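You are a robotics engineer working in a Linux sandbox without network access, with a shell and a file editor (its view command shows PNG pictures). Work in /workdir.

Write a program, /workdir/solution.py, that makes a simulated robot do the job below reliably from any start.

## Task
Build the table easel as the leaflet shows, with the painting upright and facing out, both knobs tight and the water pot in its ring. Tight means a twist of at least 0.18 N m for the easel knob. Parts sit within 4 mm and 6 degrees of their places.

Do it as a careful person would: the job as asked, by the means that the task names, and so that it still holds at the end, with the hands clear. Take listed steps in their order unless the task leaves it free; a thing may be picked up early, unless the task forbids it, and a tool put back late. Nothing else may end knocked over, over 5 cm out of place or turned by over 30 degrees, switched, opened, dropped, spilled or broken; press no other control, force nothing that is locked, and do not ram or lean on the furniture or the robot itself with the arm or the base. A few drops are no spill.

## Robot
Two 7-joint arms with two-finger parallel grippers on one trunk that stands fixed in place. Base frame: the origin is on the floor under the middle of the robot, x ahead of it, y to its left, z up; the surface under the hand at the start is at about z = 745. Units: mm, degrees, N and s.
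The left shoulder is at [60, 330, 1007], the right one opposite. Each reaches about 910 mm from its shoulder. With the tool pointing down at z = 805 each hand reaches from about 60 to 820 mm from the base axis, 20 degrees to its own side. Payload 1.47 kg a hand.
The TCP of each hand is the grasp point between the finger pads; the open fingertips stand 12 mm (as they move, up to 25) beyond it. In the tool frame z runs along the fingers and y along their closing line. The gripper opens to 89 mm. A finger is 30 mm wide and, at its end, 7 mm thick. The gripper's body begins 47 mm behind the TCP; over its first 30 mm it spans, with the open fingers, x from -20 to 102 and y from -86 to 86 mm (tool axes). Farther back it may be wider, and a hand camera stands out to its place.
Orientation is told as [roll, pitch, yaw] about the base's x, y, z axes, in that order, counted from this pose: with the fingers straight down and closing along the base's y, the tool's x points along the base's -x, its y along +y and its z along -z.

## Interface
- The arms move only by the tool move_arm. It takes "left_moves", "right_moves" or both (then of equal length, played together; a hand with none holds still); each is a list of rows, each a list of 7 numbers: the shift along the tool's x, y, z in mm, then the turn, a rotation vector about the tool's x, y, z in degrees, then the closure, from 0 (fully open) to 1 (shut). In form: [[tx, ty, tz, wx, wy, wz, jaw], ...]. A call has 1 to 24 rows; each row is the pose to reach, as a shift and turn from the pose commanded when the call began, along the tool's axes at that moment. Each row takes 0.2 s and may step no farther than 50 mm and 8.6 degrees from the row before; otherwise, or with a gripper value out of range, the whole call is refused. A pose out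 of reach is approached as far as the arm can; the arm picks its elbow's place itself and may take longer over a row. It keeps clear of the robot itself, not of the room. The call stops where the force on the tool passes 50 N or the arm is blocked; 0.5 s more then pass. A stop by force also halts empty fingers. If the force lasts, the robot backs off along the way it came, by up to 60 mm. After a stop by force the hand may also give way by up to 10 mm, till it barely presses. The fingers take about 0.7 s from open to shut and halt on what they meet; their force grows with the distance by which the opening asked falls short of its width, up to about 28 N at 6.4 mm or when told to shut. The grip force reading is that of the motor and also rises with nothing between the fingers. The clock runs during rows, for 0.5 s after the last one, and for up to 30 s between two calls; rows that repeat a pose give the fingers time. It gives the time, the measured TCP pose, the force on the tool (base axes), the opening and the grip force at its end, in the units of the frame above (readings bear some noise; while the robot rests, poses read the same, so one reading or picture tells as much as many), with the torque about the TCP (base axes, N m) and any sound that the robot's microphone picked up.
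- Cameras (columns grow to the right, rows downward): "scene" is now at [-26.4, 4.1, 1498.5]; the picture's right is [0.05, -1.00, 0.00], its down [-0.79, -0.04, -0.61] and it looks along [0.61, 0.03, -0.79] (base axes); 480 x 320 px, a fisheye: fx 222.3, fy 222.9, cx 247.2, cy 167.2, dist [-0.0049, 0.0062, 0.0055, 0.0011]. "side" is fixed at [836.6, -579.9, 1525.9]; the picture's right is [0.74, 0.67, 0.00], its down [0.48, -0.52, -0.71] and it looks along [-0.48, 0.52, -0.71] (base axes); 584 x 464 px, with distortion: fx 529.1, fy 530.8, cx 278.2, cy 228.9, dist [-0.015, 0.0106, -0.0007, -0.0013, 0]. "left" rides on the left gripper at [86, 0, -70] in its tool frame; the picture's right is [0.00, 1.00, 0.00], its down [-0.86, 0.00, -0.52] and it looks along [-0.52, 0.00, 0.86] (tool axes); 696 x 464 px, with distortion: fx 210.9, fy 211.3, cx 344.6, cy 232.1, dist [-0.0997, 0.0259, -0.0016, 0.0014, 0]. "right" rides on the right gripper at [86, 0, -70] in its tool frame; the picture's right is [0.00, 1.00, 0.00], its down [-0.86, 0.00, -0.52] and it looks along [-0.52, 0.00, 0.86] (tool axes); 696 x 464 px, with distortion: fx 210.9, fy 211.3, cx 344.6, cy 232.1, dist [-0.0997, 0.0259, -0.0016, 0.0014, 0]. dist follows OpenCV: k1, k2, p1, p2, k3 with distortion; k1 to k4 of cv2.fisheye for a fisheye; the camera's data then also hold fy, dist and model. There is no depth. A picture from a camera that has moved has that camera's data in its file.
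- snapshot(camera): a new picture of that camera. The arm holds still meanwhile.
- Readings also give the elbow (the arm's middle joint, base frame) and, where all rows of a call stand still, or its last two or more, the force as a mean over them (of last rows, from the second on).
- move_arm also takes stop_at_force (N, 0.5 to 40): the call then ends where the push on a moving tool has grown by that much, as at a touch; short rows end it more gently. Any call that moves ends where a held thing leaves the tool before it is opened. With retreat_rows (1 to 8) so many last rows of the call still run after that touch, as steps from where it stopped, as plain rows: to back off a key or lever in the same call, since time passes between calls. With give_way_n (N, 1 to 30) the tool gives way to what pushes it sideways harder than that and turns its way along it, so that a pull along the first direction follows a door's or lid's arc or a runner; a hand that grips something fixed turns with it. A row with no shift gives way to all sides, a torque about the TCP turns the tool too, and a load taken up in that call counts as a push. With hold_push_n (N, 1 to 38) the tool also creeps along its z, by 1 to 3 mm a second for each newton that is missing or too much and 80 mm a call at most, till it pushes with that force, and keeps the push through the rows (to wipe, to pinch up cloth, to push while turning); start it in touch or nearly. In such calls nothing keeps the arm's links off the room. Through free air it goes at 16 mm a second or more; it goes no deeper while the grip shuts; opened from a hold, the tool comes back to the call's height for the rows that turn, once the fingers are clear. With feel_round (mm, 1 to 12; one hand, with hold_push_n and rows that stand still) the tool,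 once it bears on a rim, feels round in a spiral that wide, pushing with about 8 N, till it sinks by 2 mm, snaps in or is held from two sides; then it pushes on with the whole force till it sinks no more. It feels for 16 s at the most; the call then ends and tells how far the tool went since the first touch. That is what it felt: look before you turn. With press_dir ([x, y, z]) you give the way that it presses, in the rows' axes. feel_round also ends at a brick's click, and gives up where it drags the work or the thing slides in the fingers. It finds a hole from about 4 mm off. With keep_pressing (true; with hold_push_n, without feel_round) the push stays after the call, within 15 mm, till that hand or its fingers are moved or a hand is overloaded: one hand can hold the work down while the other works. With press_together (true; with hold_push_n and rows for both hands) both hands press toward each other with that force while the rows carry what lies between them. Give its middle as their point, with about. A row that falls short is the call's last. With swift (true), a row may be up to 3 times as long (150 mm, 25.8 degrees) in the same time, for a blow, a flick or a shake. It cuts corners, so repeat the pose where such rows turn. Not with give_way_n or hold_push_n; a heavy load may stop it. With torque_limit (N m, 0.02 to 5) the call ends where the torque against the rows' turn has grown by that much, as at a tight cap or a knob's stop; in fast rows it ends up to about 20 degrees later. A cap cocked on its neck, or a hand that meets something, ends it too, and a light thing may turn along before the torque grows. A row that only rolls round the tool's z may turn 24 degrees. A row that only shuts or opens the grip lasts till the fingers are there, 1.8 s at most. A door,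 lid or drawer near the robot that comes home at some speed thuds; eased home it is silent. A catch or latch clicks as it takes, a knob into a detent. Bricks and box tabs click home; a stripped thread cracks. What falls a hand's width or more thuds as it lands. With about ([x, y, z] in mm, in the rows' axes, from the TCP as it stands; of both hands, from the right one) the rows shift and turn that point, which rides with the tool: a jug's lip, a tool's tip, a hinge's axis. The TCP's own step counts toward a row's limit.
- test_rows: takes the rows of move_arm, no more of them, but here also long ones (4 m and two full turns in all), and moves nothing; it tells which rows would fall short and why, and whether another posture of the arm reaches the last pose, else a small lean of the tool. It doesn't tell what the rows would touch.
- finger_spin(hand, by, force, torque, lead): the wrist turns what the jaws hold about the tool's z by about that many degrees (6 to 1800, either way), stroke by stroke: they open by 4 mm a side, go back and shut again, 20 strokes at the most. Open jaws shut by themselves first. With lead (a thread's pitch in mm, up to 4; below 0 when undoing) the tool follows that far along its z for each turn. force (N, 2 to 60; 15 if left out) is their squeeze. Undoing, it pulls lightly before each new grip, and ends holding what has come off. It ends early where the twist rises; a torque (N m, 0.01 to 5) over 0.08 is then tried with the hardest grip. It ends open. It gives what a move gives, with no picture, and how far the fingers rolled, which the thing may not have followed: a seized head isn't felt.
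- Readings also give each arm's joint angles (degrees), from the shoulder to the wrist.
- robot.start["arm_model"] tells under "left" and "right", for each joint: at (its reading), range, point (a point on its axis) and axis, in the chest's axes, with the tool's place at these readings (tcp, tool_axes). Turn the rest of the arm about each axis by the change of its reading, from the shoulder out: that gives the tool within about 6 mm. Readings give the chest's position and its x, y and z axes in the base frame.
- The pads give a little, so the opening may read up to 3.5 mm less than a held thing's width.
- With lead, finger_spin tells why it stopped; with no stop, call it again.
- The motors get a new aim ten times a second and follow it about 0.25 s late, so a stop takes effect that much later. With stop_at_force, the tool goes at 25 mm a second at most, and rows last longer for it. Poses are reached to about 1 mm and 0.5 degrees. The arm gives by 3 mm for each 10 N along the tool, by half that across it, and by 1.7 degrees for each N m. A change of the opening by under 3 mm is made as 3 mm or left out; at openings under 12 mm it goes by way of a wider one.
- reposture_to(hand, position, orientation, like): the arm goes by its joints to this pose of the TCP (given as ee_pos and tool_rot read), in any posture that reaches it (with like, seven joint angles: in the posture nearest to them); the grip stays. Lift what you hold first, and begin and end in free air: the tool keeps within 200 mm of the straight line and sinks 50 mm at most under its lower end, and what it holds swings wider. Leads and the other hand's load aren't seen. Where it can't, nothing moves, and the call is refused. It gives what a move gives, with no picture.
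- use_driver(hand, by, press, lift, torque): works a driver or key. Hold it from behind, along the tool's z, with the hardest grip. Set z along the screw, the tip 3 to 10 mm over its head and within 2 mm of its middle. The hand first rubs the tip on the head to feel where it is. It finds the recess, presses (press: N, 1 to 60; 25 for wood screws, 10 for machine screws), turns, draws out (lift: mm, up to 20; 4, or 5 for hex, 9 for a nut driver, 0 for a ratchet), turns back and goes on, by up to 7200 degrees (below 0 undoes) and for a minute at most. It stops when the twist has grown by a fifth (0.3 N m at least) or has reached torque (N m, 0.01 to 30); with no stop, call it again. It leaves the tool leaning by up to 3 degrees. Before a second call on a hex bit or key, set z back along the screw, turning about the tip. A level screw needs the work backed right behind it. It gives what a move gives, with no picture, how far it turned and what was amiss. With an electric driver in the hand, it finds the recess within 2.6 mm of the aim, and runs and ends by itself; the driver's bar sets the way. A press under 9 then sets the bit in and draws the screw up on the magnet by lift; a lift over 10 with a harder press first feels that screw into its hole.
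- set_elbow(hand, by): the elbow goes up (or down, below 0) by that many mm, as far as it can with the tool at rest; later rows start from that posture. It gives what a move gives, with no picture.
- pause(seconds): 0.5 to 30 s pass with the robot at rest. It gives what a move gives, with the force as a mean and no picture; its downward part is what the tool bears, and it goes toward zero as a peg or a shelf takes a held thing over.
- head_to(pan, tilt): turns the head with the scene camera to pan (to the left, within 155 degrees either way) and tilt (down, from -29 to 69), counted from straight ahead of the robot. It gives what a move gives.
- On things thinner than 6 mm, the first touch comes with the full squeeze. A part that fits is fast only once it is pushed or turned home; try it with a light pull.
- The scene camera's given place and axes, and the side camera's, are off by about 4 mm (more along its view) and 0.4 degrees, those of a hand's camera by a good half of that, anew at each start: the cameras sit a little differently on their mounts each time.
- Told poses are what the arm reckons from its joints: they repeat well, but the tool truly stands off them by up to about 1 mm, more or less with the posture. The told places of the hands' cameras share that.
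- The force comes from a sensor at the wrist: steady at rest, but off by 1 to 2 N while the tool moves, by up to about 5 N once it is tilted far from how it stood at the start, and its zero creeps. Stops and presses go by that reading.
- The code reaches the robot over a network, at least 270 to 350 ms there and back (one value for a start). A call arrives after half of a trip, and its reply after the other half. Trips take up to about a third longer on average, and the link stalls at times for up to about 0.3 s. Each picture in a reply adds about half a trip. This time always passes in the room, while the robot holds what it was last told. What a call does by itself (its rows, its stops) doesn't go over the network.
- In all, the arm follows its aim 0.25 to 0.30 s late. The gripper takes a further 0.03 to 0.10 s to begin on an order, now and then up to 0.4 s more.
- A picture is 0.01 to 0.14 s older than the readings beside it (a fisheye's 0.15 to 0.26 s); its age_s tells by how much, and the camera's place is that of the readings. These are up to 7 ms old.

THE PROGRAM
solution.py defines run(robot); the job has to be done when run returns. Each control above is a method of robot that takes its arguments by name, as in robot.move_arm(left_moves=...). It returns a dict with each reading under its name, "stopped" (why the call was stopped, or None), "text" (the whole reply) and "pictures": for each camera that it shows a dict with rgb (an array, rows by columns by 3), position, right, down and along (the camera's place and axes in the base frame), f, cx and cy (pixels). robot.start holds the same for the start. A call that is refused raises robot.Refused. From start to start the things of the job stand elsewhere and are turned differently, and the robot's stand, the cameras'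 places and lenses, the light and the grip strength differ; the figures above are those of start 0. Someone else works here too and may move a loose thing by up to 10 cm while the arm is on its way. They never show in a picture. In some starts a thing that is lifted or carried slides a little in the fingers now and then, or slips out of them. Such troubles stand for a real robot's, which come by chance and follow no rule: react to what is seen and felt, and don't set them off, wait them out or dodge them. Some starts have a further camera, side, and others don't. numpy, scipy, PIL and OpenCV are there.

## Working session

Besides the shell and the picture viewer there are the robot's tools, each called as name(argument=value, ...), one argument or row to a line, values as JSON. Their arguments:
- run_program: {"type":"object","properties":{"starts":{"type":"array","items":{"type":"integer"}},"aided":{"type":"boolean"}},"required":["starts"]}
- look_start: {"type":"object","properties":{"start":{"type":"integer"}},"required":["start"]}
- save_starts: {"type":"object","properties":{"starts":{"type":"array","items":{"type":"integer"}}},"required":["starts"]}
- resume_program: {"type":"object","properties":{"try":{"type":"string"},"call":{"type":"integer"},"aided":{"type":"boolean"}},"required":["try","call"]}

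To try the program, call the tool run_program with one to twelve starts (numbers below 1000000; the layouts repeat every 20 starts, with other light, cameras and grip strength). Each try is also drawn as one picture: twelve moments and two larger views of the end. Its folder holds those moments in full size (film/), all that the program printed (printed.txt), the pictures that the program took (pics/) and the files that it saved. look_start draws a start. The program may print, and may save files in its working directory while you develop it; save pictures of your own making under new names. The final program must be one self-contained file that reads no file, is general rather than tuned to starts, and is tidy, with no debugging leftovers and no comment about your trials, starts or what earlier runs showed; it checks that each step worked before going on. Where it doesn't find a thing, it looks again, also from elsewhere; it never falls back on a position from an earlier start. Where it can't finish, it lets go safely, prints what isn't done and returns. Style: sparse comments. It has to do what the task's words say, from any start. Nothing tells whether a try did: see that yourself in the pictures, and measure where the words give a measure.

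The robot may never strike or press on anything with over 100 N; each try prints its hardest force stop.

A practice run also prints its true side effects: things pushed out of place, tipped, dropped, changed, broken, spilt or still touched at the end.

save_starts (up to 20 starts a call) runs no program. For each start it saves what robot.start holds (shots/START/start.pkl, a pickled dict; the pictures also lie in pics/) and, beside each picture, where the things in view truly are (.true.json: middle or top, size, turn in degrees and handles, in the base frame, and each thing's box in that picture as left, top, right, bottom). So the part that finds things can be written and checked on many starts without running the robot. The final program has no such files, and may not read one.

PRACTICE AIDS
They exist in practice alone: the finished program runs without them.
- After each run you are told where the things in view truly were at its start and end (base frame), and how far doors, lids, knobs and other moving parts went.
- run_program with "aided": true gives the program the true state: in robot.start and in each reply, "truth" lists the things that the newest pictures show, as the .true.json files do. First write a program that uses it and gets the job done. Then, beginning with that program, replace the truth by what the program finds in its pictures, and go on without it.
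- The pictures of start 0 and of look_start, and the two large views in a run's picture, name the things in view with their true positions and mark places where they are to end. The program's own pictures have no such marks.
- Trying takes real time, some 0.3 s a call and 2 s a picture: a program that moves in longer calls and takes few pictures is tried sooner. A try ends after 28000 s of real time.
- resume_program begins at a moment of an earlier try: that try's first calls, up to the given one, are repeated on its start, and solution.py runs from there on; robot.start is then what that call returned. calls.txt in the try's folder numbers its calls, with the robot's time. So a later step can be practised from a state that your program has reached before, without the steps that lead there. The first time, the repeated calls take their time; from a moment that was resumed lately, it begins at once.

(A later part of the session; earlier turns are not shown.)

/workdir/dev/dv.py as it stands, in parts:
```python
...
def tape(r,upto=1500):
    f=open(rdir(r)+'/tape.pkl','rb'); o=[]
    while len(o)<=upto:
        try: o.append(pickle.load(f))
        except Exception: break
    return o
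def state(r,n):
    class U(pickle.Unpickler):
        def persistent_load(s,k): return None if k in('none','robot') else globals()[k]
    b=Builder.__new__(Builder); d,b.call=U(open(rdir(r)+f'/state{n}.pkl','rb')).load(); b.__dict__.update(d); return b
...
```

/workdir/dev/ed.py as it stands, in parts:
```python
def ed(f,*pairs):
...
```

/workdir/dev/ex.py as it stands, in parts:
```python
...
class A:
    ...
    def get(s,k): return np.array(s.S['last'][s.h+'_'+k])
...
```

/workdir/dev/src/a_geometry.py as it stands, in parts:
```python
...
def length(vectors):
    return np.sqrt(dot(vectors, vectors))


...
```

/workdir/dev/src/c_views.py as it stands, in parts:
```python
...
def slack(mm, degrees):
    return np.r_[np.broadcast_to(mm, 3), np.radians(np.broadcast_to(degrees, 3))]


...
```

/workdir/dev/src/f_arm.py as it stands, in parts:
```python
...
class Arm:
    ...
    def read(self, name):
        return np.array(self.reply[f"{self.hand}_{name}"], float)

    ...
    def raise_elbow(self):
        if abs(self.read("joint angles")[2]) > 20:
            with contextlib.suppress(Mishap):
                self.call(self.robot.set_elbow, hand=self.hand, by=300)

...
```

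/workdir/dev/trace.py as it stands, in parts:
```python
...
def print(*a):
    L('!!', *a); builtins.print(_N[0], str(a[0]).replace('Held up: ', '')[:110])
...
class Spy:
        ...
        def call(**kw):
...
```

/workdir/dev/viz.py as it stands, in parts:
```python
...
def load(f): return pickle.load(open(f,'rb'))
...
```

```bash
cd /workdir; cat dev/src/i_steps.py; cat dev/mk.sh; cat dev/t38.py; ls runs | tail -20
```

```text
# ---------------------------------------------------------------- the leaflet's steps

TRIES, TIGHT, FIRM, STROKE = 18, 0.18, 0.255, 155.0


class Step:
    """A part's seat on the base and its way there. It may slide down the last of the way by itself."""

    def __init__(self, kind, place, method, *corners, slide=0.0):
        self.kind, self.seat, self.method, self.slide = kind, shift(*place), method, slide
        corners = np.array((corners or ((0, 0, STUD_TIP + 22 - place[2]),)) + ((0, 0, 0),), float)
        legs = zip(corners, corners[1:])
        self.way = np.concatenate([np.linspace(a, b, int(length(b - a) / 12) + 2) for a, b in legs])
        self.over_studs = corners[0, 2] + place[2] > STUD_TIP
        self.part, self.misses = None, 0


def persist(action, *arguments):
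    """Repeats an action till it tells that it is done."""
    reason = "the part could not be taken as needed"
    for _ in range(TRIES):
        try:
            if action(*arguments):
                return
        except Mishap as mishap:
            reason = str(mishap)
            print(f"Held up: {reason}.")
    raise Defeat(reason)


class Builder(Handler):
    def steps(self):
        uprights = [upright.middle for upright in self.loose(UPRIGHT)]
        sides = sorted(SIDES, key=lambda s: -sum(length(apply(self.base.pose, s * SPAN * EX) - p) for p in uprights))
        return ([Step(UPRIGHT, (s * SPAN, SOCKET_Y, 6), self.stand_in_socket, (0, 0, 45)) for s in sides]
                + [Step(RISER, (s * SPAN, SOCKET_Y, 28), self.thread, slide=175) for s in sides]
                + [Step(LEDGE, (0, SOCKET_Y, 50), self.thread, slide=150),
                   Step(PAINTING, (0, SOCKET_Y - 21.3, 62), self.stand_in_groove, (0, -45, 30), (0, 0, 22)),
                   Step(CLAMP, (0, SOCKET_Y, 173), self.thread),
                   Step(RAIL, (0, SOCKET_Y, 222), self.thread)]
                + [Step(KNOB, (s * SPAN, SOCKET_Y, 232), self.screw_on) for s in sides]
                + [Step(POT, (0, RING_Y, 6), self.set_in_ring, (0, 0, 45))])

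    def build(self):
        persist(self.survey)
        for step in self.steps():
            persist(self.attempt, step)

    def attempt(self, step):
        if not any(arm.load for arm in self.arms):
            part = step.part or self.pick_out(step)
            felt_home, step.part, step.misses = step.part, None, 0
            views = self.inspect(part, step)
            if felt_home and self.accept(part, step):
                return True
            self.fetch(part, step, views)
        return any(self.deliver(arm, step) for arm in self.arms if arm.load)

    def pick_out(self, step):
        lost = [kind for kind in (BASE, step.kind)
                if sum(part.merit > 0 for part in self.loose(kind)) + len(self.built_in(kind)) < KIT[kind]]
        if lost:
            self.take_stock(Chart(self.overview(), *AREA), lost, fallen=True)
            self.move_base(self.base.pose)
        if not self.loose(step.kind):
            raise Mishap(f"no {step.kind.name} is to be seen")
        home = (self.base.pose @ step.seat)[:3, 3]
        part = min(self.loose(step.kind), key=lambda part: (part.tries // 2, length(part.middle - home)))
        part.tries += 1
        return part

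    def deliver(self, arm, step):
        part, width = arm.load, arm.read("width")
        costs, heights = self.place_costs(arm, part, Grasp(inverse(arm.hold), width, width, 0), step)
        ill_held = abs(width - GRASPS[part.kind][0].width) > 4 or step.misses >= 2 and part.kind is not PAINTING
        if costs.min() >= 100 or ill_held:
            self.lay_ready(arm)
            return False
        seat, height = step.seat @ part.kind.alike[costs.argmin()], heights[costs.argmin()]
        ready = self.base.pose @ shift(*step.way[0]) @ seat
        offsets = (-40, 55), (-40, -55), (20, 60), (20, -60), (-90, 50), (-90, -50), (70, 60), (70, -60)
        stations = [ready @ inverse(arm.hold) @ shift(*offset) for offset in offsets]
        views = self.look_from(arm, stations, 1 + step.over_studs)
        self.travel(arm, ready @ inverse(arm.hold))
        views.append(arm.look())
        if not self.check_base(arm, views):
            raise Mishap("the base has moved")
        if abs(arm.read("width") - width) > 3:
            raise Mishap(f"the {part.kind.name} has slid in the fingers")
        if step.over_studs:
            self.check_studs(views)
        top = arm.aim[2, 3] + 30 * (not step.over_studs)
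        try:
            step.misses += 1
            step.method(arm, raised(self.base.pose @ seat, height))
            arm.load, step.part = None, part
        finally:
            if not arm.load:
                arm.grip(width + 12)
            arm.go(raised(arm.aim, top - arm.aim[2, 3]), step=15)
        part.pose = self.base.pose @ seat
        seen = self.view_seat(arm, part, step)
        if seen and part.kind is KNOB and self.draw_plumb(arm, part, step):
            seen = self.view_seat(arm, part, step)
        if not seen or not self.accept(part, step):
            raise Mishap(f"the {part.kind.name} is not seen on its seat")
        return True

    def view_seat(self, arm, part, step):
        """Looks from above and from the front where the part has stayed. Tells whether it shows there."""
        views, arm.opening = [arm.look()], OPEN
        views += self.look_from(arm, [shift(*self.base.pose[:3, 1] * y) @ arm.aim for y in (-110, -70, 90)], 1)
        self.check_base(arm, views)
        others = outlines(self.standing(part))
        seen = best_fit(part.kind, [self.base.pose @ step.seat], views, others, slack(1.5, 1.5))
        rival = polish(seen, views, others)
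        seen = rival if rival.merit > 1.25 * seen.merit else seen
        part.pose = seen.pose
        return seen.merit > LIKELY

    def accept(self, part, step):
        """Counts the part as built in if it is on its seat. Only the painting is free to sit beside it."""
        error = inverse(self.base.pose @ step.seat) @ part.pose
        offset = (apply(error, part.kind.middle) - part.kind.middle) / (2.5 if part.kind is PAINTING else 7, 6, 6)
        turned = abs(wrap(yaw_of(error), 360 / part.kind.fold))
        if np.abs(offset).max() < 1 and tilt_of(error) < 4.5 + 150 / part.kind.radius and turned < 20:
            part.seat = step.seat
            self.move_base(self.base.pose)
        return part.seat is not None

    @staticmethod
    def enter(arm, mouth, depth, scatter):
        """Lowers the load through a narrow mouth; where it bears on the rim, lifts it and tries beside."""
        clear = 10
        for offset in np.r_[np.zeros((1, 3)), scatter * circle(1, 0, 6)[[1, 4, 0, 3, 2, 5]]]:
            aimed = mouth @ shift(*offset)
            arm.put(raised(aimed, clear + 3), raised(aimed, clear))
            left = arm.feel(raised(aimed, -depth))
            if left < 2:
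                return
            clear = max(left - depth, 0) + 3
            arm.go(raised(arm.aim, 5))
        raise Mishap(f"the {arm.load.kind.name} does not go in")

    @staticmethod
    def press_home(arm, home, force=4.0):
        """Lowers the load till it bears. That also tells how deep it sits in the fingers."""
        if (arm.pose @ arm.hold - home)[2, 3] > 20:
            arm.feel(raised(home, 10), 6, 5)
        above = arm.feel(raised(home, -18), force) - 18
        if not -16 < above < 9:
            raise Mishap(f"the {arm.load.kind.name} does not come to rest on its seat")
        arm.hold = inverse(arm.pose) @ raised(arm.pose @ arm.hold, -above)

    def stand_in_socket(self, arm, home):
        """Dips a corner of the foot into the socket, draws it into the socket's corner and rights the upright."""
        mouth = raised(home, 22)

        def leaning(corner, lean, out, up):
            outward = mouth[:3, :3] @ unit(corner)
            tipped = about(apply(mouth, corner), turn(np.cross(EZ, outward), lean))
            return shift(*out * outward + up * EZ) @ tipped @ mouth

        corners = circle(10.6, 0)[1::2]
        tools = [leaning(corner, 9, 0, 0) @ inverse(arm.hold) for corner in corners]
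        corner = corners[self.awkwardness(arm, tools, hand_balls(15)).argmin()]
        at = functools.partial(leaning, corner)
        for doubt in (2.5, 4.5, 6, 4.5):
            arm.put(at(9, -doubt - 1, 18), at(9, -doubt - 1, 12))
            arm.feel(at(9, -doubt - 1, -6), 2)
            up = apply(arm.aim @ arm.hold, corner)[2] - mouth[2, 3]
            arm.put(at(9, 0, up), *[at(lean, doubt, up) for lean in (9, 6, 3, 1, 0)])
            if arm.feel(at(0, doubt - 1.5, up - 6), 3) < 2:
                return self.press_home(arm, raised(home, up + 2))
            arm.go(raised(arm.aim, 12))
        raise Mishap("the upright does not go into its socket")

    def over_tips(self, kind, home):
        """The pose in which the part's holes meet the tips of the studs, as they lean."""
        tips = np.array([apply(inverse(home) @ upright.pose, [0, 0, 237.5]) for upright in self.built_in(UPRIGHT)])
        if kind.radius < SPAN:
            return home @ shift(*tips[length(tips).argmin()])
        return home @ flat(tips.mean(0) - 5 * (kind is CLAMP) * EZ, wrap(heading(tips[1] - tips[0]), 180))

    def thread(self, arm, home):
        kind = arm.load.kind
        self.enter(arm, self.over_tips(kind, home), 8, 1.5 if kind is RAIL else 4)
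        if kind in (CLAMP, RAIL):
            self.press_home(arm, home)
        elif arm.feel(home, 6, 5) > 4:
            raise Mishap(f"the {kind.name} sticks on the upright")

    def stand_in_groove(self, arm, home):
        """Feels the height of the ledge's lip with the painting, then sets it down behind the lip."""
        on_lip = home @ shift(0, -12, 8)
        arm.put(raised(on_lip, 18), step=12)
        self.press_home(arm, on_lip, 2)
        arm.put(raised(on_lip, 17))
        arm.aim = blend(arm.aim, arm.pose, 0.7)
        self.enter(arm, raised(home, 9), 7, 2.4 * EY)
        self.press_home(arm, home)

    def set_in_ring(self, arm, home):
        self.enter(arm, raised(home, 14), 9, 1.6)
        self.press_home(arm, home, 3)

    def screw_on(self, arm, home):
        """Feels the rail's height with the knob, sets the knob on its stud and turns it, stroke by stroke."""
        knob, on_rail = arm.load, placed(home, apply(self.built_in(RAIL)[0].pose, [0, 0, 10]))
        arm.put(raised(on_rail, 32), raised(on_rail, 12))
        self.press_home(arm, on_rail, 2.5)
        arm.put(raised(on_rail, 25))
        self.enter(arm, self.over_tips(KNOB, home), 5, 1.5)
        foot = (arm.pose @ arm.hold)[:3, 3]
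        lean, slipping = (foot - home[:3, 3]) * [1, 1, 0], False
        for stroke in range(26):
            start = flat(foot - lean * min(stroke / 4, 1), arm.bearing(foot) + 260) @ GRASPS[KNOB][0].pose
            arm.grip(42)
            back = -80 - arm.roll
            arm.spin(np.clip(back + wrap(turn_vector(inverse(arm.aim) @ start)[2] - back), -170, 170), 22)
            arm.go(start @ shift(z=min(1 + stroke * STROKE / 360, 6)))
            rest = arm.read("moment")[2]
            arm.grip(0)
            if arm.read("width") < 22:
                knob.merit = 0
                raise Mishap("the knob is no longer on its stud")
            # Fingers that slip on a seated knob still tighten it in a brisk stroke.
            if arm.spin(STROKE, 22, 1.0, torque_limit=FIRM + 0.025 if slipping else 0.1) or slipping:
                felt = self.tighten(arm, rest)
                if felt > (TIGHT if slipping else FIRM):
                    print(f"A knob is tightened with {felt:.2f} N m.")
                    return
                slipping = True
        raise Defeat("the knob does not get tight")

    @staticmethod
    def tighten(arm, rest):
        """Turns on by small steps, over which the fingers may slip. Tells the greatest twist that was felt."""
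        twists = [arm.read("moment")[2] - rest]
        while max(twists) < FIRM and len(twists) < 12 and arm.roll < 150:
            arm.spin(4.5, 2)
            twists.append(arm.read("moment")[2] - rest)
        return max(twists)

    def draw_plumb(self, arm, knob, step):
        """The uprights have play in their sockets: rights them by the knob if they lean. Tells whether it did."""
        home = (self.base.pose @ step.seat)[:3, 3]
        lean = (knob.middle - home) * [1, 1, 0]
        if not 2.3 < length(lean) < 9:
            return False
        tool, arm.opening = flat(home, arm.bearing(home) + 180) @ GRASPS[KNOB][0].pose, 48
        self.travel(arm, shift(*lean + 35 * EZ) @ tool)
        arm.go(shift(*lean) @ tool, step=5, stop_at_force=5)
        arm.grip(0)
        arm.go(tool, step=1, stop_at_force=5)
        arm.let_go(48, raised(tool, 35))
        return True

    def withdraw(self):
        """Sets down what is still held and takes both hands away."""
        for arm in sorted(self.arms, key=lambda arm: -distance(arm.aim, arm.aside)):
            with contextlib.suppress(Mishap):
                if arm.load:
                    self.lay_ready(arm)
            with contextlib.suppress(Mishap):
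                if arm.load:
                    height = arm.aim[2, 3] - TABLE
                    arm.go(raised(arm.aim, -height), step=4, stop_at_force=3)
                    arm.let_go(arm.read("width") + 12, placed(arm.aim, [*arm.aim[:2, 3], TABLE + height]))
            try:
                self.park(arm)
            except Mishap:
                arm.go(raised(arm.aim, max(OVERHEAD - arm.aim[2, 3], 1)), step=5, stop_at_force=4)


def run(robot):
    cv2.setNumThreads(1)
    builder = Builder(robot)
    try:
        builder.build()
        print("The easel is built.")
    except (Defeat, Mishap) as trouble:
        missing = [kind.name for kind in list(KIT)[1:] for _ in range(KIT[kind] - len(builder.built_in(kind)))]
        print(f"Stopped, as {trouble}. Not in place: {', '.join(missing)}.")
    finally:
        builder.withdraw()
#!/bin/bash
# mk.sh            -> final;   mk.sh 'STOP=3' -> with harness and extra line(s)
cd /workdir/dev; if [ -n "$1" ]; then (cat src/*.py trace.py; echo "$1") > ../solution.py; else cat src/*.py > ../solution.py; fi; python3 -m py_compile ../solution.py
from dv import *
r=sys.argv[1]; T=tape(r,int(sys.argv[3])); h=sys.argv[4] if len(sys.argv)>4 else 'right'
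for i in range(int(sys.argv[2]),int(sys.argv[3])):
    n,k,q=T[i]
    if n=='snapshot': continue
    print(i,n[:4],np.round(q[h+'_ee_pos']).astype(int),int(q[h+'_tool_rot'][2]),np.round(q[h+'_joint angles']).astype(int),np.round(q[h+'_elbow']).astype(int),(q['text'][:130] if 0 else ''))
028_start126
028_start131
028_start133
029_start120
030_start120
031_start200
031_start201
031_start202
031_start203
031_start204
031_start205
031_start206
031_start207
032_start120
032_start200
032_start201
032_start203
032_start205
032_start207
032_start221
```

```bash
cd /workdir/dev; cp ../solution.py harness_last.py; ./mk.sh; cp ../solution.py final_v2.py; cat trace.py; ls ../runs/032_start201 | head -30; python3 t38.py 032_start201 340 420
```

```text
# ======== dev harness
import pickle, time, os, traceback, builtins
np.set_printoptions(suppress=True, linewidth=220, precision=1)
_T0 = time.time(); _LOG = None; _N = [0, 0.0]
def L(*a):
    global _LOG
    if _LOG is None: _LOG = open(globals().get('LOGFILE', 'log.txt'), 'w')
    builtins.print(f'[{_N[0]} {_N[1]:.0f}s]', *a, file=_LOG, flush=True)
def print(*a):
    L('!!', *a); builtins.print(_N[0], str(a[0]).replace('Held up: ', '')[:110])
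def P(T): return '%s y%.1f t%.1f' % (T[:3, 3], yaw_of(T), tilt_of(T))
def D(a, b):
    d = inverse(a) @ b; return '%s%s' % (d[:3, 3], turn_vector(d))
NAMES = {'base': 'base', 'upright': 'upright', 'riser': 'block', 'ledge': 'ledge', 'painting': 'painting', 'clamp bar': 'bar', 'head rail': 'rail', 'knob': 'knob', 'water pot': 'pot', 'board': 'board'}
_TRUTH = []
def TR(t):
    c = [u for u in _TRUTH if u['name'].endswith(NAMES[t.kind.name])]
    if not c: return ''
    u = min(c, key=lambda u: length(t.middle - u['centre']))
    return 'TRUE d%s y%s t%s' % (t.middle - u['centre'], u['yaw'], u['tilt'])
def TH(t): return '%s %s y%.1f t%.1f m%.2f %s' % (t.kind.name, t.middle, yaw_of(t.pose), tilt_of(t.pose), t.merit, TR(t))
class Spy:
    def __init__(s, robot):
        s.r, s.start, s.Refused = robot, robot.start, robot.Refused
        s.f = open(globals().get('TAPE', 'tape.pkl'), 'wb'); s.keep('start', {}, robot.start)
    def keep(s, name, kw, r):
        q = dict(r); q['pictures'] = {k: {**p, 'rgb': cv2.imencode('.png', p['rgb'])[1]} for k, p in (r.get('pictures') or {}).items() if k in HANDS}
        pickle.dump((name, kw, q), s.f); s.f.flush()
    def __getattr__(s, name):
        def call(**kw):
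            _N[0] += 1
            if _N[1] > globals().get('MAXT', 1500) or time.time() - _T0 > globals().get('MAXR', 3000): builtins.print('GUARD'); raise KeyboardInterrupt
            r = getattr(s.r, name)(**kw); _N[1] = r.get('t', _N[1]); s.keep(name, kw, r)
            if r.get('truth') and name == 'snapshot': _TRUTH[:] = r['truth']
            if name not in ('snapshot', 'test_rows'):
                h = kw.get('hand') or ('left' if 'left_moves' in kw else 'right'); rows = kw.get(h + '_moves', ())
                st = r['stopped'] or ''
                L('  ', h[0], name[:4], len(rows), {k[:6]: v for k, v in kw.items() if 'moves' not in k} or '', np.array(r[h + '_ee_pos']), np.array(r[h + '_tool_rot']), 'F', np.array(r[h + '_wrist_force']), 'Mz', r[h + '_moment'][2], 'w', r[h + '_width'], 'J', np.array(r[h + '_joint angles'][4:]).astype(int), 'TOUCH' if 'as much as was asked' in st else st[:200])
            return r
        return call
def spy(cls, name, before=None, after=None):
    f = getattr(cls, name)
    def g(*a, **k):
        b = before(*a, **k) if before else None
        try: r = f(*a, **k)
        except Mishap:
            if name == 'locate': after(None, b, *a, **k)
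            raise
        if after: after(r, b, *a, **k)
        return r
    setattr(cls, name, g)
def _look(v, b, arm, view, hand):
    L('HELD', 'SLID ' + D(b, arm.hold) if b is not arm.hold else '', '%.2f/%.2f' % (agreement(arm.load.kind, view.pose @ arm.sighting, [view], hand)[0], arm.clearness), TR(arm.load))
spy(Arm, 'follow_load', lambda arm, *a: arm.hold, _look)
spy(Bench, 'take_stock', None, lambda r, b, s, chart, kinds, **k: [L('STOCK', TH(t)) for kind in kinds for t in s.loose(kind)])
def _acc(s, part, step):
    e = inverse(s.base.pose @ step.seat) @ part.pose; L('ACCEPT?', apply(e, part.kind.middle) - part.kind.middle, 't%.1f' % tilt_of(e), 'merits %.2f %.2f' % _PM[0], TR(part))
_PM = [(0, 0)]
def polish(t, *a, _f=polish):
    r = _f(t, *a); _PM[0] = (t.merit, r.merit); return r
spy(Builder, 'accept', _acc)
spy(Bench, 'calibrate', None, lambda r, b, s, arm: L('CALIB', arm.hand, D(np.eye(4), arm.mount[0]), TH(s.base)))
spy(Bench, 'locate', lambda s, arm, t, *a: t.middle, lambda r, b, s, arm, t, *a: L('LOCATE', t.middle - b, TH(t)))
spy(Bench, 'check_base', lambda s, *a: s.base.pose, lambda r, b, s, arm, views: L('BASE', r, D(b, s.base.pose), '%.2f %d' % agreement(BASE, s.base.pose, views, outlines(s.standing(s.base))), TR(s.base)))
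spy(Bench, 'check_studs', None, lambda r, b, s, views: L('STUDS', *[apply(u.seat, [0, 0, 237.5])[:2] for u in s.built_in(UPRIGHT)], *['%.2f %d' % agreement(STUD, u.pose, views, outlines(s.standing(u))) for u in s.built_in(UPRIGHT)]))
spy(Handler, 'plan', None, lambda r, b, s, t, step: L('PLAN %.1f' % r[0], r[1].hand, 'g%.1f' % r[2].cost, lean_and_yaw(t.pose @ r[3] @ r[2].pose), r[4]))
KINDS = {k: v for k, v in globals().items() if isinstance(v, Kind)}
class _Pk(pickle.Pickler):
    def persistent_id(s, o):
        if isinstance(o, Spy): return 'robot'
        if isinstance(o, Kind): return [k for k, v in KINDS.items() if v is o][0]
        if isinstance(o, View): return 'none'
        if isinstance(o, type) and o in (Arm, Thing, Obstacle, Step): return o.__name__
_STEP = [0]
def _do(s, step):
    L('=== STEP', _STEP[0], step.kind.name, step.seat[:3, 3], 'cpu %.0f' % time.process_time())
    with open(f'state{_STEP[0]}.pkl', 'wb') as f: _Pk(f).dump((s.__dict__, _N[0]))
    _STEP[0] += 1
    if _STEP[0] > globals().get('STOP', 99): raise KeyboardInterrupt
def persist(action, *a, _f=persist):
    if a:
        s, step = action.__self__, a[0]
        if any(distance(p.seat, step.seat) < 8 for p in s.built_in(step.kind)): return
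        _do(s, step)
    elif 'RESUME' in globals(): return
    _f(action, *a)
    if a: L('DONE', *[TH(t) for t in s.built_in(step.kind)])
_RNG = []; _DROPPED = set()
def _drive(s, arm, goal, _f=Bench.drive):
    if not _RNG: _RNG.append(np.random.default_rng(int(abs(arm.robot.start['left_ee_pos'][0]) * 10) + globals().get('SEED', 0)))
    if arm.load and id(arm.load) not in _DROPPED and 'DROP' in globals():
        _DROPPED.add(id(arm.load))
        if _RNG[0].random() < DROP.get(arm.load.kind, 0):
            poses = s.route(arm, goal); arm.play(poses[:max(1, int(len(poses) * _RNG[0].uniform(0.15, 1)))])
            L('DROP', arm.load.kind.name, apply(arm.pose @ arm.hold, arm.load.kind.middle))
            jaw = 1 - (arm.read('width') + 5) / OPEN
            arm.call(arm.robot.move_arm, **{arm.hand + '_moves': [[0, 0, 0, 0, 0, 0, jaw]] * 4}); arm.play([arm.aim])
    return _f(s, arm, goal)
Bench.drive = _drive
def restore(robot, f):
    class U(pickle.Unpickler):
        def persistent_load(s, k): return robot if k == 'robot' else None if k == 'none' else globals()[k]
    b = Builder.__new__(Builder); d, _N[0] = U(open(f, 'rb')).load(); b.__dict__.update(d); return b
_run = run
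def run(robot):
    robot = Spy(robot); cv2.setNumThreads(1)
    try:
        if 'RESUME' in globals():
            b = restore(robot, f'/workdir/runs/{RESUME[0]}/state{RESUME[1]}.pkl'); _STEP[0] = RESUME[1]
            for a in b.arms:
                a.reply = robot.start
                if distance(a.aim, a.pose) > 3: a.aim = a.pose
            if 'FIX' in globals(): FIX(b)
            Builder.__init__ = lambda s, robot: s.__dict__.update(b.__dict__)
        _run(robot)
    except KeyboardInterrupt: pass
    except Exception as e:
        L(traceback.format_exc()); builtins.print('EXC', repr(e)[:150])
    L('END cpu %.0f' % time.process_time(), __import__('resource').getrusage(0).ru_maxrss // 1000, 'MB'); builtins.print('steps', _STEP[0])
spy(Builder, 'draw_plumb', lambda s, arm, k, st: apply(inverse(s.base.pose @ st.seat), k.middle), lambda r, b, *a: L('PLUMB', r, b))
calls.txt
film
film.png
log.txt
pics
printed.txt
solution.py
state0.pkl
state1.pkl
state10.pkl
state2.pkl
state3.pkl
state4.pkl
state5.pkl
state6.pkl
state7.pkl
state8.pkl
state9.pkl
tape.pklTraceback (most recent call last):
  File "/workdir/dev/t38.py", line 2, in <module>
    r=sys.argv[1]; T=tape(r,int(sys.argv[3])); h=sys.argv[4] if len(sys.argv)>4 else 'right'
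                     ~~~~^^^^^^^^^^^^^^^^^^^^
  File "/workdir/dev/dv.py", line 50, in tape
    f=open(rdir(r)+'/tape.pkl','rb'); o=[]
FileNotFoundError: [Errno 2] No such file or directory: '/workdir/runs/032_startstart201/tape.pkl'
```

```bash
cd /workdir/dev; python3 t38.py 032_201 355 440; cd ..; grep -n "STEP\|!!" runs/032_start201/log.txt | head -50
```

```text
355 move [ 453  -89 1008] -68 [-72  10 109 113 -10  70 -72] [ 118 -350 1298] 
356 move [ 453  -88 1009] -68 [-73  10 109 113 -10  70 -72] [ 118 -350 1298] 
357 move [ 453  -88 1010] -68 [-73  10 109 113 -10  71 -72] [ 118 -350 1298] 
358 move [ 453  -88 1009] 136 [-89   5 122 113  -5  70  79] [ 104 -328 1301] 
359 move [ 453  -89 1008] 136 [-88   5 122 113  -5  70  79] [ 104 -329 1301] 
360 move [ 453  -89 1009] -68 [-72  10 109 113 -10  70 -72] [ 118 -350 1298] 
361 move [ 453  -89 1010] -68 [-73  10 109 113 -10  71 -72] [ 118 -350 1298] 
362 move [ 453  -89 1010] -68 [-73  10 109 113 -10  71 -72] [ 118 -350 1298] 
363 move [ 454  -89 1009] 147 [-88   6 122 113  -5  70  68] [ 104 -330 1301] 
364 move [ 454  -89 1009] 143 [-88   6 122 113  -5  70  72] [ 104 -330 1301] 
365 move [ 453  -89 1009] 139 [-88   6 122 113  -5  70  76] [ 104 -331 1301] 
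366 move [ 454  -90 1009] 134 [-88   6 122 113  -5  70  81] [ 104 -330 1301] 
367 move [ 453  -90 1009] 134 [-88   6 122 113  -5  70  81] [ 104 -330 1301] 
368 move [ 454  -89 1042] 134 [-87   7 122 108  -6  75  82] [ 105 -336 1301] 
370 move [ 344  -75 1042] 134 [-91  25 141 123 -16  78 102] [  91 -418 1290] 
372 move [ 222 -419  922] 88 [-165   78  145  167  -34   89   99] [-200 -431 1112] 
373 move [ 252 -530 1060] -179 [-131   81  140  130  -46  119   14] [-101 -565 1095] 
374 set_ [ 251 -530 1060] -179 [-174   51  148  134  -25   92  -17] [-137 -378 1225] 
375 move [ 222 -419  922] 87 [-166   77  146  167  -34   88   99] [-201 -427 1113] 
377 move [ 250 -530 1060] 179 [-132   80  140  130  -46  118   14] [-104 -562 1095] 
378 set_ [ 250 -530 1060] 179 [-175   51  148  134  -24   92  -17] [-137 -374 1226] 
379 move [ 322 -392  922] 88 [-150   49  141  156  -31   69  106] [ -94 -455 1229] 
380 move [ 250 -531 1060] -180 [-138   76  140  130  -43  114   10] [-121 -539 1118] 
381 set_ [ 250 -531 1060] 180 [-175   51  148  134  -24   92  -18] [-136 -374 1226] 
382 move [ 322 -392  922] 88 [-150   49  141  156  -30   69  106] [ -92 -454 1230] 
384 move [ 250 -531 1060] -179 [-138   76  140  130  -43  114    9] [-121 -538 1118] 
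385 set_ [ 250 -530 1060] -180 [-175   51  148  134  -25   92  -17] [-138 -377 1224] 
386 move [ 272 -420  840] 101 [-156   59  125  169  -50   66   93] [-137 -464 1185] 
387 move [ 250 -530 1060] 179 [-140   75  140  131  -43  112    9] [-125 -533 1122] 
388 set_ [ 250 -530 1060] 179 [-174   52  147  135  -25   92  -16] [-140 -379 1222] 
389 move [ 272 -420  839] 101 [-157   58  126  170  -49   64   92] [-137 -460 1188] 
391 move [ 272 -420  830] 98 [-142   81  112  168  -67   86  108] [-136 -545 1070] 
392 move [ 272 -420  807] 98 [-134  110  102  168  -83  112  114] [ -98 -565  916] 
393 move [ 272 -420  807] 98 [-134  110  102  168  -83  112  114] [ -99 -565  916] 
394 move [ 272 -420  872] 98 [-131   97  119  163  -64  105  115] [ -99 -581  997] 
395 move [ 223 -409  921] 128 [-134  101  136  164  -48  112   86] [-119 -567  988] 
397 move [ 327 -401  922] 127 [-116   85  124  151  -58  101   92] [ -26 -609 1063] 
399 move [ 272 -419  840] 132 [-135   97  112  166  -70  102   79] [-112 -573  993] 
401 move [ 271 -420  830] 125 [-136   95  109  167  -72  100   86] [-117 -569  997] 
402 move [ 271 -420  812] 125 [-137   98  104  168  -78  100   86] [-119 -566  982] 
403 move [ 271 -420  812] 125 [-137   97  104  168  -78  100   86] [-119 -566  982] 
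404 move [ 271 -420  876] 125 [-131   96  120  163  -62  105   88] [ -99 -582 1002] 
405 move [ 227 -441  922] -144 [-137  101  133  161  -52  114   -8] [-129 -559  985] 
407 move [ 304 -371  921] -144 [-117   84  127  156  -54   99    8] [ -34 -606 1068] 
409 move [ 273 -422  844] 62 [-154   64  122  168  -51   69  131] [-147 -479 1161] 
410 move [ 270 -426  838] 50 [-157   62  121  169  -51   66  141] [-148 -467 1170] 
411 move [ 250 -530 1060] -179 [-130   82  141  129  -47  120   16] [ -96 -571 1085] 
412 set_ [ 250 -530 1060] -179 [-172   52  146  134  -26   93  -16] [-140 -387 1220] 
413 move [ 269 -426  838] 49 [-160   59  124  169  -48   64  139] [-145 -453 1185] 
415 move [ 263 -436  827] 59 [-158   93  103  167  -67   86  131] [-191 -489 1002] 
416 move [ 266 -430  800] 59 [-156  109   93  168  -80   98  135] [-173 -491  916] 
417 move [ 266 -430  800] 59 [-156  109   93  168  -80   98  135] [-173 -491  916] 
418 move [ 258 -444  863] 59 [-153  101  111  164  -62   96  134] [-178 -505  968] 
419 move [ 251 -530 1061] -179 [-114   93  146  127  -51  134   28] [ -32 -612 1035] 
420 set_ [ 251 -530 1060] -179 [-171   53  146  134  -27   94  -15] [-140 -392 1219] 
421 move [ 224 -433  922] -105 [-147   92  136  163  -46  103  -54] [-167 -520 1037] 
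422 move [ 250 -530 1060] -179 [-154   64  140  132  -36  102   -2] [-144 -469 1173] 
423 set_ [ 250 -530 1060] -179 [-173   52  147  134  -25   93  -16] [-139 -383 1222] 
424 move [ 224 -433  922] -105 [-148   90  136  163  -46  102  -55] [-170 -515 1042] 
426 move [ 250 -530 1060] 179 [-155   63  141  133  -35  102   -3] [-145 -463 1177] 
427 set_ [ 250 -530 1060] -179 [-174   51  148  134  -25   92  -17] [-138 -378 1225] 
428 move [ 312 -378  922] -105 [-132   65  132  156  -44   82  -45] [ -81 -543 1161] 
430 move [ 278 -416  850] 100 [-157   56  130  168  -45   64   92] [-132 -455 1197] 
431 move [ 272 -422  838] 75 [-158   57  126  170  -49   64  117] [-136 -455 1192] 
432 move [ 250 -530 1060] -179 [-136   78  140  130  -44  116   11] [-115 -548 1110] 
433 set_ [ 250 -530 1060] -179 [-174   52  147  134  -25   92  -16] [-138 -381 1223] 
434 move [ 272 -421  838] 75 [-157   58  126  170  -50   64  119] [-136 -460 1190] 
436 move [ 272 -420  829] 83 [-155   57  123  170  -53   63  112] [-132 -467 1189] 
437 move [ 272 -420  800] 83 [-173   36  139  174  -36   40   98] [ -73 -381 1268] 
438 move [ 272 -420  800] 83 [-173   36  139  174  -36   40   98] [ -73 -381 1268] 
439 move [ 272 -420  865] 83 [-163   57  136  168  -40   65  105] [-143 -431 1200] 
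50:[45 113s] === STEP 0 upright [55. 14.  6.] cpu 38
78:[71 172s] === STEP 1 upright [-55.  14.   6.] cpu 43
106:[97 212s] === STEP 2 riser [55. 14. 28.] cpu 45
136:[124 259s] === STEP 3 riser [-55.  14.  28.] cpu 49
165:[150 301s] === STEP 4 ledge [ 0. 14. 50.] cpu 53
194:[176 342s] === STEP 5 painting [ 0.  -7.3 62. ] cpu 57
224:[204 389s] === STEP 6 clamp bar [  0.  14. 173.] cpu 60
254:[231 430s] === STEP 7 head rail [  0.  14. 222.] cpu 63
285:[259 479s] === STEP 8 knob [ 55.  14. 232.] cpu 65
394:[366 682s] !! A knob is tightened with 0.27 N m.
402:[371 687s] === STEP 9 knob [-55.  14. 232.] cpu 71
426:[394 752s] !! Held up: the fingers missed the knob.
437:[404 768s] !! Held up: the fingers missed the knob.
452:[418 806s] !! Held up: the fingers missed the knob.
474:[439 862s] !! Held up: the fingers missed the knob.
500:[464 914s] !! Held up: the fingers missed the knob.
511:[474 932s] !! Held up: the fingers missed the knob.
522:[484 951s] !! Held up: the fingers missed the knob.
541:[502 990s] !! Held up: the fingers missed the knob.
566:[526 1074s] !! Held up: the fingers missed the knob.
587:[546 1129s] !! Held up: the fingers missed the knob.
607:[564 1187s] !! Held up: the right hand is held up on its way.
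645:[601 1298s] !! Held up: the fingers missed the knob.
773:[728 1549s] !! A knob is tightened with 0.30 N m.
781:[733 1554s] === STEP 10 water pot [  0. -61.   6.] cpu 155
808:[758 1601s] !! The easel is built.
```

```bash
cd /workdir/dev; cat > t39.py <<'E'
from dv import *
import glob
T=tape('032_201',2)
m=T[0][2]['arm_model']
for h in ('left','right'):
    print(h); 
    for k,v in m[h].items(): print('  ',k,np.round(np.array(v,float),2).tolist())
E
python3 t39.py; sed -n 1,70p dv.py; grep -h "set_" ../runs/032_start*/log.txt | wc -l
```

```text
left
   at [27.21, -6.67, 1.76, 113.02, 0.2, 73.62, -151.07]
   range [[-175.0, 175.0], [-116.0, 118.0], [-175.0, 175.0], [-3.0, 181.0], [-175.0, 175.0], [-95.0, 178.0], [-175.0, 175.0]]
   point [[60.0, 330.0, 0.0], [60.0, 330.0, 0.0], [29.7, 345.6, 291.0], [75.3, 320.3, 297.1], [382.0, 150.7, 275.0], [382.0, 150.7, 275.0], [448.6, 114.0, 178.0]]
   axis [[0.0, 0.0, -1.0], [0.46, 0.89, 0.0], [0.1, -0.05, -0.99], [0.48, 0.88, 0.0], [-0.84, 0.46, 0.28], [0.48, 0.88, 0.0], [-0.0, -0.0, 1.0]]
   slides [0.0, 0.0, 0.0, 0.0, 0.0, 0.0, 0.0]
   tcp [448.7, 114.0, 28.2]
   tool_axes [[-1.0, -0.0, -0.0], [-0.0, 1.0, 0.0], [0.0, 0.0, -1.0]]
right
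   at [77.75, -36.52, -43.82, 120.23, -24.35, 88.07, -139.03]
   range [[-175.0, 175.0], [-116.0, 118.0], [-175.0, 175.0], [-3.0, 181.0], [-175.0, 175.0], [-95.0, 178.0], [-175.0, 175.0]]
   point [[60.0, -330.0, 0.0], [60.0, -330.0, 0.0], [23.0, -500.4, 235.5], [65.0, -478.4, 258.0], [346.1, -276.4, 317.0], [346.1, -276.4, 317.0], [403.5, -226.6, 220.0]]
   axis [[0.0, 0.0, 1.0], [-0.98, 0.21, 0.0], [-0.13, -0.58, 0.8], [-0.59, 0.7, 0.41], [0.75, 0.66, -0.03], [-0.66, 0.75, -0.0], [0.0, 0.0, -1.0]]
   slides [0.0, 0.0, 0.0, 0.0, 0.0, 0.0, 0.0]
   tcp [403.5, -226.6, 70.3]
   tool_axes [[-1.0, -0.0, -0.0], [-0.0, 1.0, 0.0], [0.0, 0.0, -1.0]]
import glob,sys,pickle,time
sys.path.insert(0,'/workdir/dev')
from viz import load,save,grid,rect,loadpic
for _f in sorted(glob.glob('/workdir/dev/src/*.py')): exec(compile(open(_f).read(),_f,'exec'))
np.set_printoptions(suppress=True,linewidth=200,precision=2)
def draw(view,items,s=3,pad=25,found=True,others=(),gamma=1):
    px=np.concatenate([view.project(apply(p,sh.points)) for sh,p in items])
    lo=np.maximum(px.min(0)-pad,0).astype(int); hi=np.minimum(px.max(0)+pad,view.rgb.shape[1::-1]).astype(int)
    if (hi-lo<5).any(): return np.zeros((10,10,3),np.uint8)
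    if s>20: s=s/max(hi-lo)
    im=cv2.resize(view.rgb[lo[1]:hi[1],lo[0]:hi[0]],None,fx=s,fy=s,interpolation=cv2.INTER_CUBIC)
    im=(255*(im/255.)**gamma).astype(np.uint8)
    f=lambda q: tuple(np.round(((q-lo+.5)*s-.5)*16).astype(int))
    for sh,p in items:
        e=Edges(view,sh,p,2.5,others)
        for q,m,st in zip(view.project(apply(p,e.points)),e.found,e.strength):
            if found and st>.3: cv2.line(im,f(q),f(m),(255,0,0),1,cv2.LINE_AA,4)
            cv2.circle(im,f(q),12,(0,255,0) if st>.3 else (0,120,255),-1,cv2.LINE_AA,4)
    return im
def lines(shape,vp,reach=3,minw=6):
    """per model edge: least-squares offset from (view,pose) pairs"""
    G={}
    for v,P in vp:
        e=Edges(v,shape,P,reach); miss,w,g=e.misses(P); g=g@P[:3,:3]
        for p,m,gg,st,wt in zip(e.points,miss,g,e.strength,e.weights):
            i=np.argmin(length(shape.points-p))
            if length(shape.points[i]-p)>1e-6: continue
            t=shape.tangents[i]; ax=np.argmax(abs(t))
            if abs(t[ax])<.99999: continue
            G.setdefault((ax,*[round(float(p[k]),1) if k!=ax else None for k in range(3)]),[]).append((*gg,m,st*wt))
    for k,r in sorted(G.items(),key=lambda a:str(a[0])):
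        r=np.array(r); w=r[:,4].copy()
        if w.sum()<minw: continue
        for _ in range(8):
            A=r[:,:3]; d=np.linalg.solve(A.T@(w[:,None]*A)+np.eye(3)*.05,A.T@(w*r[:,3])); res=r[:,3]-A@d; w=r[:,4]/(1+(res/.4)**2)
        print('xyz'[k[0]],[None if a is None else a for a in k[1:]],'->',[None if a is None else round(float(a+b),1) for a,b in zip(k[1:],d)],'n',int(w.sum()),'res',round(float(np.median(abs(res))),2))
if 'hand_shape' not in globals(): exec(open('/workdir/dev/ex.py').read().split('import pickle')[0])
def rd(st,h):
    T=np.eye(4); T[:3,:3]=Rotation.from_euler('xyz',st[h+'_tool_rot'],degrees=True).as_matrix(); return placed(T@DOWN,st[h+'_ee_pos'])
def lv(f,mount=None,h=None):
    p=load(f); h=h or p['hand']; v=View(p,mount or [p.get('mount',np.eye(4))]); v.hand=h; st=p['state']; v.tool=rd(st,h); v.state=st; v.truth=p.get('truth'); v.aim=p.get('aim')
    v.blockers=[(hand_shape(st[h+'_width']),v.tool,2.5)]; return v
def tpose(truth,name,shape,i=0):
    t=sorted([t for t in truth if t['name']==name],key=lambda t:t['centre'][1])[i]
    return flat(t['centre'],t['yaw'])@shift(*-shape.middle)
cv2.setNumThreads(1)
def rdir(r): a,b=r.split('_'); return f'/workdir/runs/{int(a):03d}_start{b}'
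@functools.cache
def tape(r,upto=1500):
    f=open(rdir(r)+'/tape.pkl','rb'); o=[]
    while len(o)<=upto:
        try: o.append(pickle.load(f))
        except Exception: break
    return o
def state(r,n):
    class U(pickle.Unpickler):
        def persistent_load(s,k): return None if k in('none','robot') else globals()[k]
    b=Builder.__new__(Builder); d,b.call=U(open(rdir(r)+f'/state{n}.pkl','rb')).load(); b.__dict__.update(d); return b
def snaps(r,a,b): return [i for i,(n,k,q) in enumerate(tape(r)) if n=='snapshot' and a<=i<=b]
def stepsnaps(r,n):
    import os
    return snaps(r,state(r,n).call+1,state(r,n+1).call if os.path.exists(rdir(r)+f'/state{n+1}.pkl') else 9999)
def tv(r,i):
    n,k,q=tape(r)[i]; h=k['camera']; p=dict(q['pictures'][h]); p['rgb']=cv2.imdecode(p['rgb'],1)
    st=[x for _,_,x in tape(r)[:i] if h+'_ee_pos' in x][-1]
    v=View(p,state(r,0).arms[h=='right'].mount); v.tool=rd(st,h); v.blockers=[(hand_shape(st[h+'_width']),v.tool,2.5)]; v.truth=q.get('truth'); v.hand=h; v.n=i; return v
def near(truth,name,kind,point):
    t=min([t for t in truth if t['name'].endswith(name)],key=lambda t:length(np.array(t['centre'])-point))
    return flat(t['centre'],t['yaw'])@shift(*-kind.middle)
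def crop(v,point,r=30,s=4):
114
```

```bash
cd /workdir/dev; cat > t40.py <<'E'
from dv import *
import os
for d in sorted(glob.glob('/workdir/runs/03[02]_start*')+glob.glob('/workdir/runs/02[569]_start*')):
    if not os.path.exists(d+'/tape.pkl'): continue
    f=open(d+'/tape.pkl','rb'); out={'left':[], 'right':[]}; i=0; last={}
    while True:
        try: n,k,q=pickle.load(f)
        except Exception: break
        i+=1
        for h,s in (('left',1),('right',-1)):
            if h+'_ee_pos' in q:
                at=length(np.array(q[h+'_ee_pos'])-[250,530*s,1060])<10
                if at:
                    j=tuple(np.round(q[h+'_joint angles'][:3]).astype(int))
                    if last.get(h): out[h][-1]=j
                    else: out[h].append(j)
                last[h]=at
    print(d[-12:], *[h[0]+' '+' '.join('%d,%d,%d'%j for j in out[h][:9]) for h in out], sep='\n   ')
E
timeout 500 python3 t40.py | head -90
```

```text
025_start111
   l -29,-41,-12 -174,52,148 -174,52,147
   r -21,-42,-17 -23,-42,-16 -28,-41,-12
026_start111
   l -29,-41,-12 -174,52,147
   r -21,-43,-17
032_start120
   l -20,-43,-18 -30,-41,-11 -26,-42,-14 -26,-42,-14 -23,-42,-16 -22,-43,-16 -34,-41,-8 -20,-43,-18 -30,-42,-11
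   r -36,-40,-7 -171,53,146 -171,53,146 -25,-42,-15 -32,-41,-10 -23,-42,-16 -26,-42,-14 -37,-40,-7 -20,-43,-18
032_start200
   l -29,-41,-12 -31,-41,-11 -23,-42,-16 -22,-42,-16
   r -19,-43,-19 -41,-40,-4 -40,-40,-4 -19,-43,-18
032_start201
   l -30,-41,-11 -31,-41,-10 -48,-40,1 -40,-41,-4
   r -40,-40,-4 -173,52,147 -173,52,147 -175,51,148 -174,52,147 -175,52,148 -173,52,147 -174,51,148 -175,51,148
032_start203
   l -22,-42,-16 -35,-40,-8 -25,-42,-14 -21,-43,-18
   r -27,-42,-14 -40,-40,-4 -20,-43,-18 -22,-42,-16
032_start205
   l -23,-42,-16 -22,-42,-16 -31,-41,-11 -25,-42,-14
   r -24,-42,-16 -19,-43,-18 -20,-43,-18 -25,-42,-15
032_start207
   l -21,-43,-17 -30,-41,-11 -38,-40,-6 -24,-42,-15
   r -31,-41,-11 -36,-41,-7 -66,-42,13 -45,-40,-1
032_start221
   l -25,-42,-15 -23,-42,-16 -32,-41,-10 -21,-43,-17
   r -19,-43,-18 -23,-42,-16 -37,-41,-7 -23,-42,-16
```

```bash
cd /workdir/dev; cat ed.py; python3 - <<'E'
from ed import ed
ed('f','''    def raise_elbow(self):
        if abs(self.read("joint angles")[2]) > 20:
            with contextlib.suppress(Mishap):
                self.call(self.robot.set_elbow, hand=self.hand, by=300)
''','''    def unwind(self):
        """In free air: turns the shoulder back if it has swung round, and raises the elbow."""
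        with contextlib.suppress(Mishap):
            if abs(self.read("joint angles")[2]) > 90 and not self.load:
                self.call(self.robot.reposture_to, hand=self.hand, position=self.read("ee_pos").tolist(),
                          orientation=self.read("tool_rot").tolist(), like=EASY_POSTURE)
                self.aim = self.pose
        with contextlib.suppress(Mishap):
            if abs(self.read("joint angles")[2]) > 20:
                self.call(self.robot.set_elbow, hand=self.hand, by=300)
''','''SLIDING = slack(''','''EASY_POSTURE = [-30, -40, -10, 135, -5, 85, -30]
SLIDING = slack(''')
ed('g','arm.raise_elbow()','arm.unwind()')
E
python3 - <<'E'
import sys; sys.path.insert(0,'/workdir/dev')
from dv import *
T=tape('032_200',120)
for n,k,q in T:
    for h,s in (('left',1),('right',-1)):
        if h+'_ee_pos' in q and n!='snapshot' and length(np.array(q[h+'_ee_pos'])-[250,530*s,1060])<10 and (k.get('hand')==h or h+'_moves' in k): print(h,n,q[h+'_joint angles'])
print(state('032_201',9).call)
E
./mk.sh 'STOP=99; MAXT=2400; MAXR=5000; RESUME=("032_start201",9)'; tail -5 harness_last.py
```

```text
def ed(f,*pairs):
    f='/workdir/dev/'+(f if '.' in f else __import__('glob').glob(f'/workdir/dev/src/{f}_*.py')[0][13:]); s=open(f).read()
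    for a,b in zip(pairs[::2],pairs[1::2]):
        if isinstance(a,tuple):
            i=s.index(a[0]); j=s.index(a[1],i+1) if a[1] else len(s); s=s[:i]+b+s[j:]
        else:
            assert s.count(a)==1,(s.count(a),a); s=s.replace(a,b)
    open(f,'w').write(s)
left move_arm [-8.6, -45.9, -24.9, 135.3, -17.7, 87.8, -26.0]
left set_elbow [-29.1, -41.3, -11.8, 136.0, -7.9, 84.6, -37.6]
right move_arm [1.5, -49.6, -30.5, 134.6, -22.6, 90.9, -19.6]
right set_elbow [-18.6, -43.2, -18.7, 135.7, -12.9, 86.1, -31.6]
left move_arm [-9.6, -45.7, -24.4, 135.2, -17.0, 88.1, -26.2]
left set_elbow [-31.0, -41.2, -10.5, 136.0, -7.0, 85.0, -38.0]
right move_arm [-11.7, -44.9, -23.4, 135.2, -15.9, 87.3, -28.0]
right set_elbow [-41.7, -40.1, -3.4, 136.0, -2.0, 84.2, -44.1]
371
    except Exception as e:
        L(traceback.format_exc()); builtins.print('EXC', repr(e)[:150])
    L('END cpu %.0f' % time.process_time(), __import__('resource').getrusage(0).ru_maxrss // 1000, 'MB'); builtins.print('steps', _STEP[0])
spy(Builder, 'draw_plumb', lambda s, arm, k, st: apply(inverse(s.base.pose @ st.seat), k.middle), lambda r, b, *a: L('PLUMB', r, b))
STOP=99; MAXT=2400; MAXR=5000; _so=Builder.screw_on; Builder.screw_on=lambda s,arm,home:_so(s,arm,shift(*s.base.pose[:3,1]*4.5*(s.base.pose[0,3]>500))@home)
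```

resume_program(
  try="032_start201",
  call=371,
  aided=true,
)

```text
start 201: the program ran to its end; ended at 962 s after 143 calls; force stops 0; side effects: none; picture: runs/033_start201/film.png
truly, at the start (base frame, mm): easel base middle [447.0, -33.0, 759.0], turned -98.0 degrees; easel upright middle [508.0, 286.0, 872.0], turned -91.0 degrees; riser block middle [493.0, 381.0, 756.0], turned -97.0 degrees; easel upright middle [507.0, 216.0, 872.0], turned -91.0 degrees; riser block middle [319.0, 151.0, 764.0], turned 123.0 degrees; canvas ledge middle [398.0, 332.0, 765.0], turned -82.0 degrees; flower painting middle [492.0, -262.0, 813.0], turned -91.0 degrees; clamp bar middle [402.0, -261.0, 773.0], turned -91.0 degrees; head rail middle [272.0, 220.0, 766.0], turned -91.0 degrees; blue water pot middle [322.0, -217.0, 771.0], turned 143.0 degrees; easel knob middle [272.0, -421.0, 757.0], turned 152.0 degrees; easel knob middle [331.0, -416.0, 757.0], turned -159.0 degrees; easel parts board middle [392.0, 218.0, 761.0], turned -91.0 degrees; easel fittings board middle [382.0, -261.0, 758.0], turned -91.0 degrees; easel leaflet middle [752.0, 45.0, 878.0], turned -94.0 degrees
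truly, at the end (base frame, mm): easel base middle [447.0, -33.0, 759.0], turned -98.0 degrees; easel upright middle [468.0, 20.0, 870.0], turned -99.0 degrees; riser block middle [468.0, 20.0, 784.0], turned -98.0 degrees; easel upright middle [453.0, -89.0, 870.0], turned -98.0 degrees; riser block middle [453.0, -89.0, 784.0], turned -8.0 degrees; canvas ledge middle [450.0, -33.0, 807.0], turned -98.0 degrees; flower painting middle [437.0, -32.0, 867.0], turned -98.0 degrees; clamp bar middle [447.0, -33.0, 937.0], turned -98.0 degrees; head rail middle [460.0, -35.0, 972.0], turned -97.0 degrees; blue water pot middle [386.0, -24.0, 769.0], turned 174.0 degrees; easel knob middle [468.0, 20.0, 989.0], turned -48.0 degrees; easel knob middle [453.0, -89.0, 989.0], turned -143.0 degrees; yellow t-shirt middle [555.0, -586.0, 773.0], its own corners (two of the hem, then the upper outer ends) [[492.0, -568.0, 747.0], [521.0, -655.0, 747.0], [551.0, -682.0, 746.0], [511.0, -504.0, 746.0]], the middle of its top edge [655.0, -607.0, 747.0], 20% lying open; easel fittings board middle [382.0, -261.0, 758.0], turned -91.0 degrees
481 A knob is tightened with 0.27 N m.
511 The easel is built.
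steps 11
```

```bash
cd /workdir; ./lg 33_201 371 400 m | cut -c1-200; grep -n "repo" runs/033_start201/log.txt | cut -c1-330; cat runs/033_start201/calls.txt | sed -n 372,385p | cut -c1-150
```

```text
371 === STEP 9 knob [-55 14 232] cpu 1
371 PLAN 1 right g0 [-1.7 0.5 0 88.1] True
374 r repo 0 {'hand': 'right', 'positi': [251.9, -530.2, 1060.2], 'orient': [-0.2, 0.2, -179.7], 'like': [-30, -40, -10, 135, -5, 85, -30]} [251.9 -530 1059.9] [-0.2 0.2 -179.5] w 88.8 
378 LOCATE [0.2 0.6 -1.1] knob [271.8 -419.7 756.2] y-129.6 t0 m0.64 TRUE d[-0.2 1.3 -0.8] y152 t0
378 PLAN 1 right g0 [0 0 0 95.4] True
382 r 11 {5} [272 -420 774.8] [0.1 -0.1 93.4] w 47.6 
386 HELD 0.85/0.36 TRUE d[-0.4 2.1 -1.1] y152 t0
389 HELD 0.78/0.36 TRUE d[-0.3 -2.6 -1.5] y-39 t0
391 HELD 0.80/0.36 TRUE d[0.2 -1.8 -1] y-39 t0
393 HELD 0.69/0.36 TRUE d[-0.4 -1.9 -1.1] y-39 t0
393 BASE True [0.1 0.1 0][0 0 -0] 0.69 316 TRUE d[-0.2 0.9 1] y-98 t0
393 STUDS [55 14.6] [-54.3 17.1] 0.00 0 0.32 31
395 r 16 {2.5} [460.7 -33.7 1006.7] [-0.1 0.1 -98.3] w 28 TOUCH
398 r 8 {2.5} [471.7 19.6 1017.9] [-0.2 0.1 -98.3] w 28 TOUCH
5:[374 700s]    r repo 0 {'hand': 'right', 'positi': [251.9, -530.2, 1060.2], 'orient': [-0.2, 0.2, -179.7], 'like': [-30, -40, -10, 135, -5, 85, -30]} [ 251.9 -530.  1059.9] [  -0.2    0.2 -179.5] F [-0.6  0.  -0.4] Mz 0.0 w 88.8 J [ -8  85 -36] 
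372 691.3 s move_arm
373 695.3 s move_arm
374 699.6 s reposture_to
375 703.6 s move_arm
376 703.9 s snapshot
377 705.8 s move_arm
378 706.1 s snapshot
379 711.8 s move_arm
380 712.1 s snapshot
381 713.4 s move_arm
382 716.4 s move_arm
383 717.9 s move_arm
384 718.1 s snapshot
385 720.0 s move_arm
```

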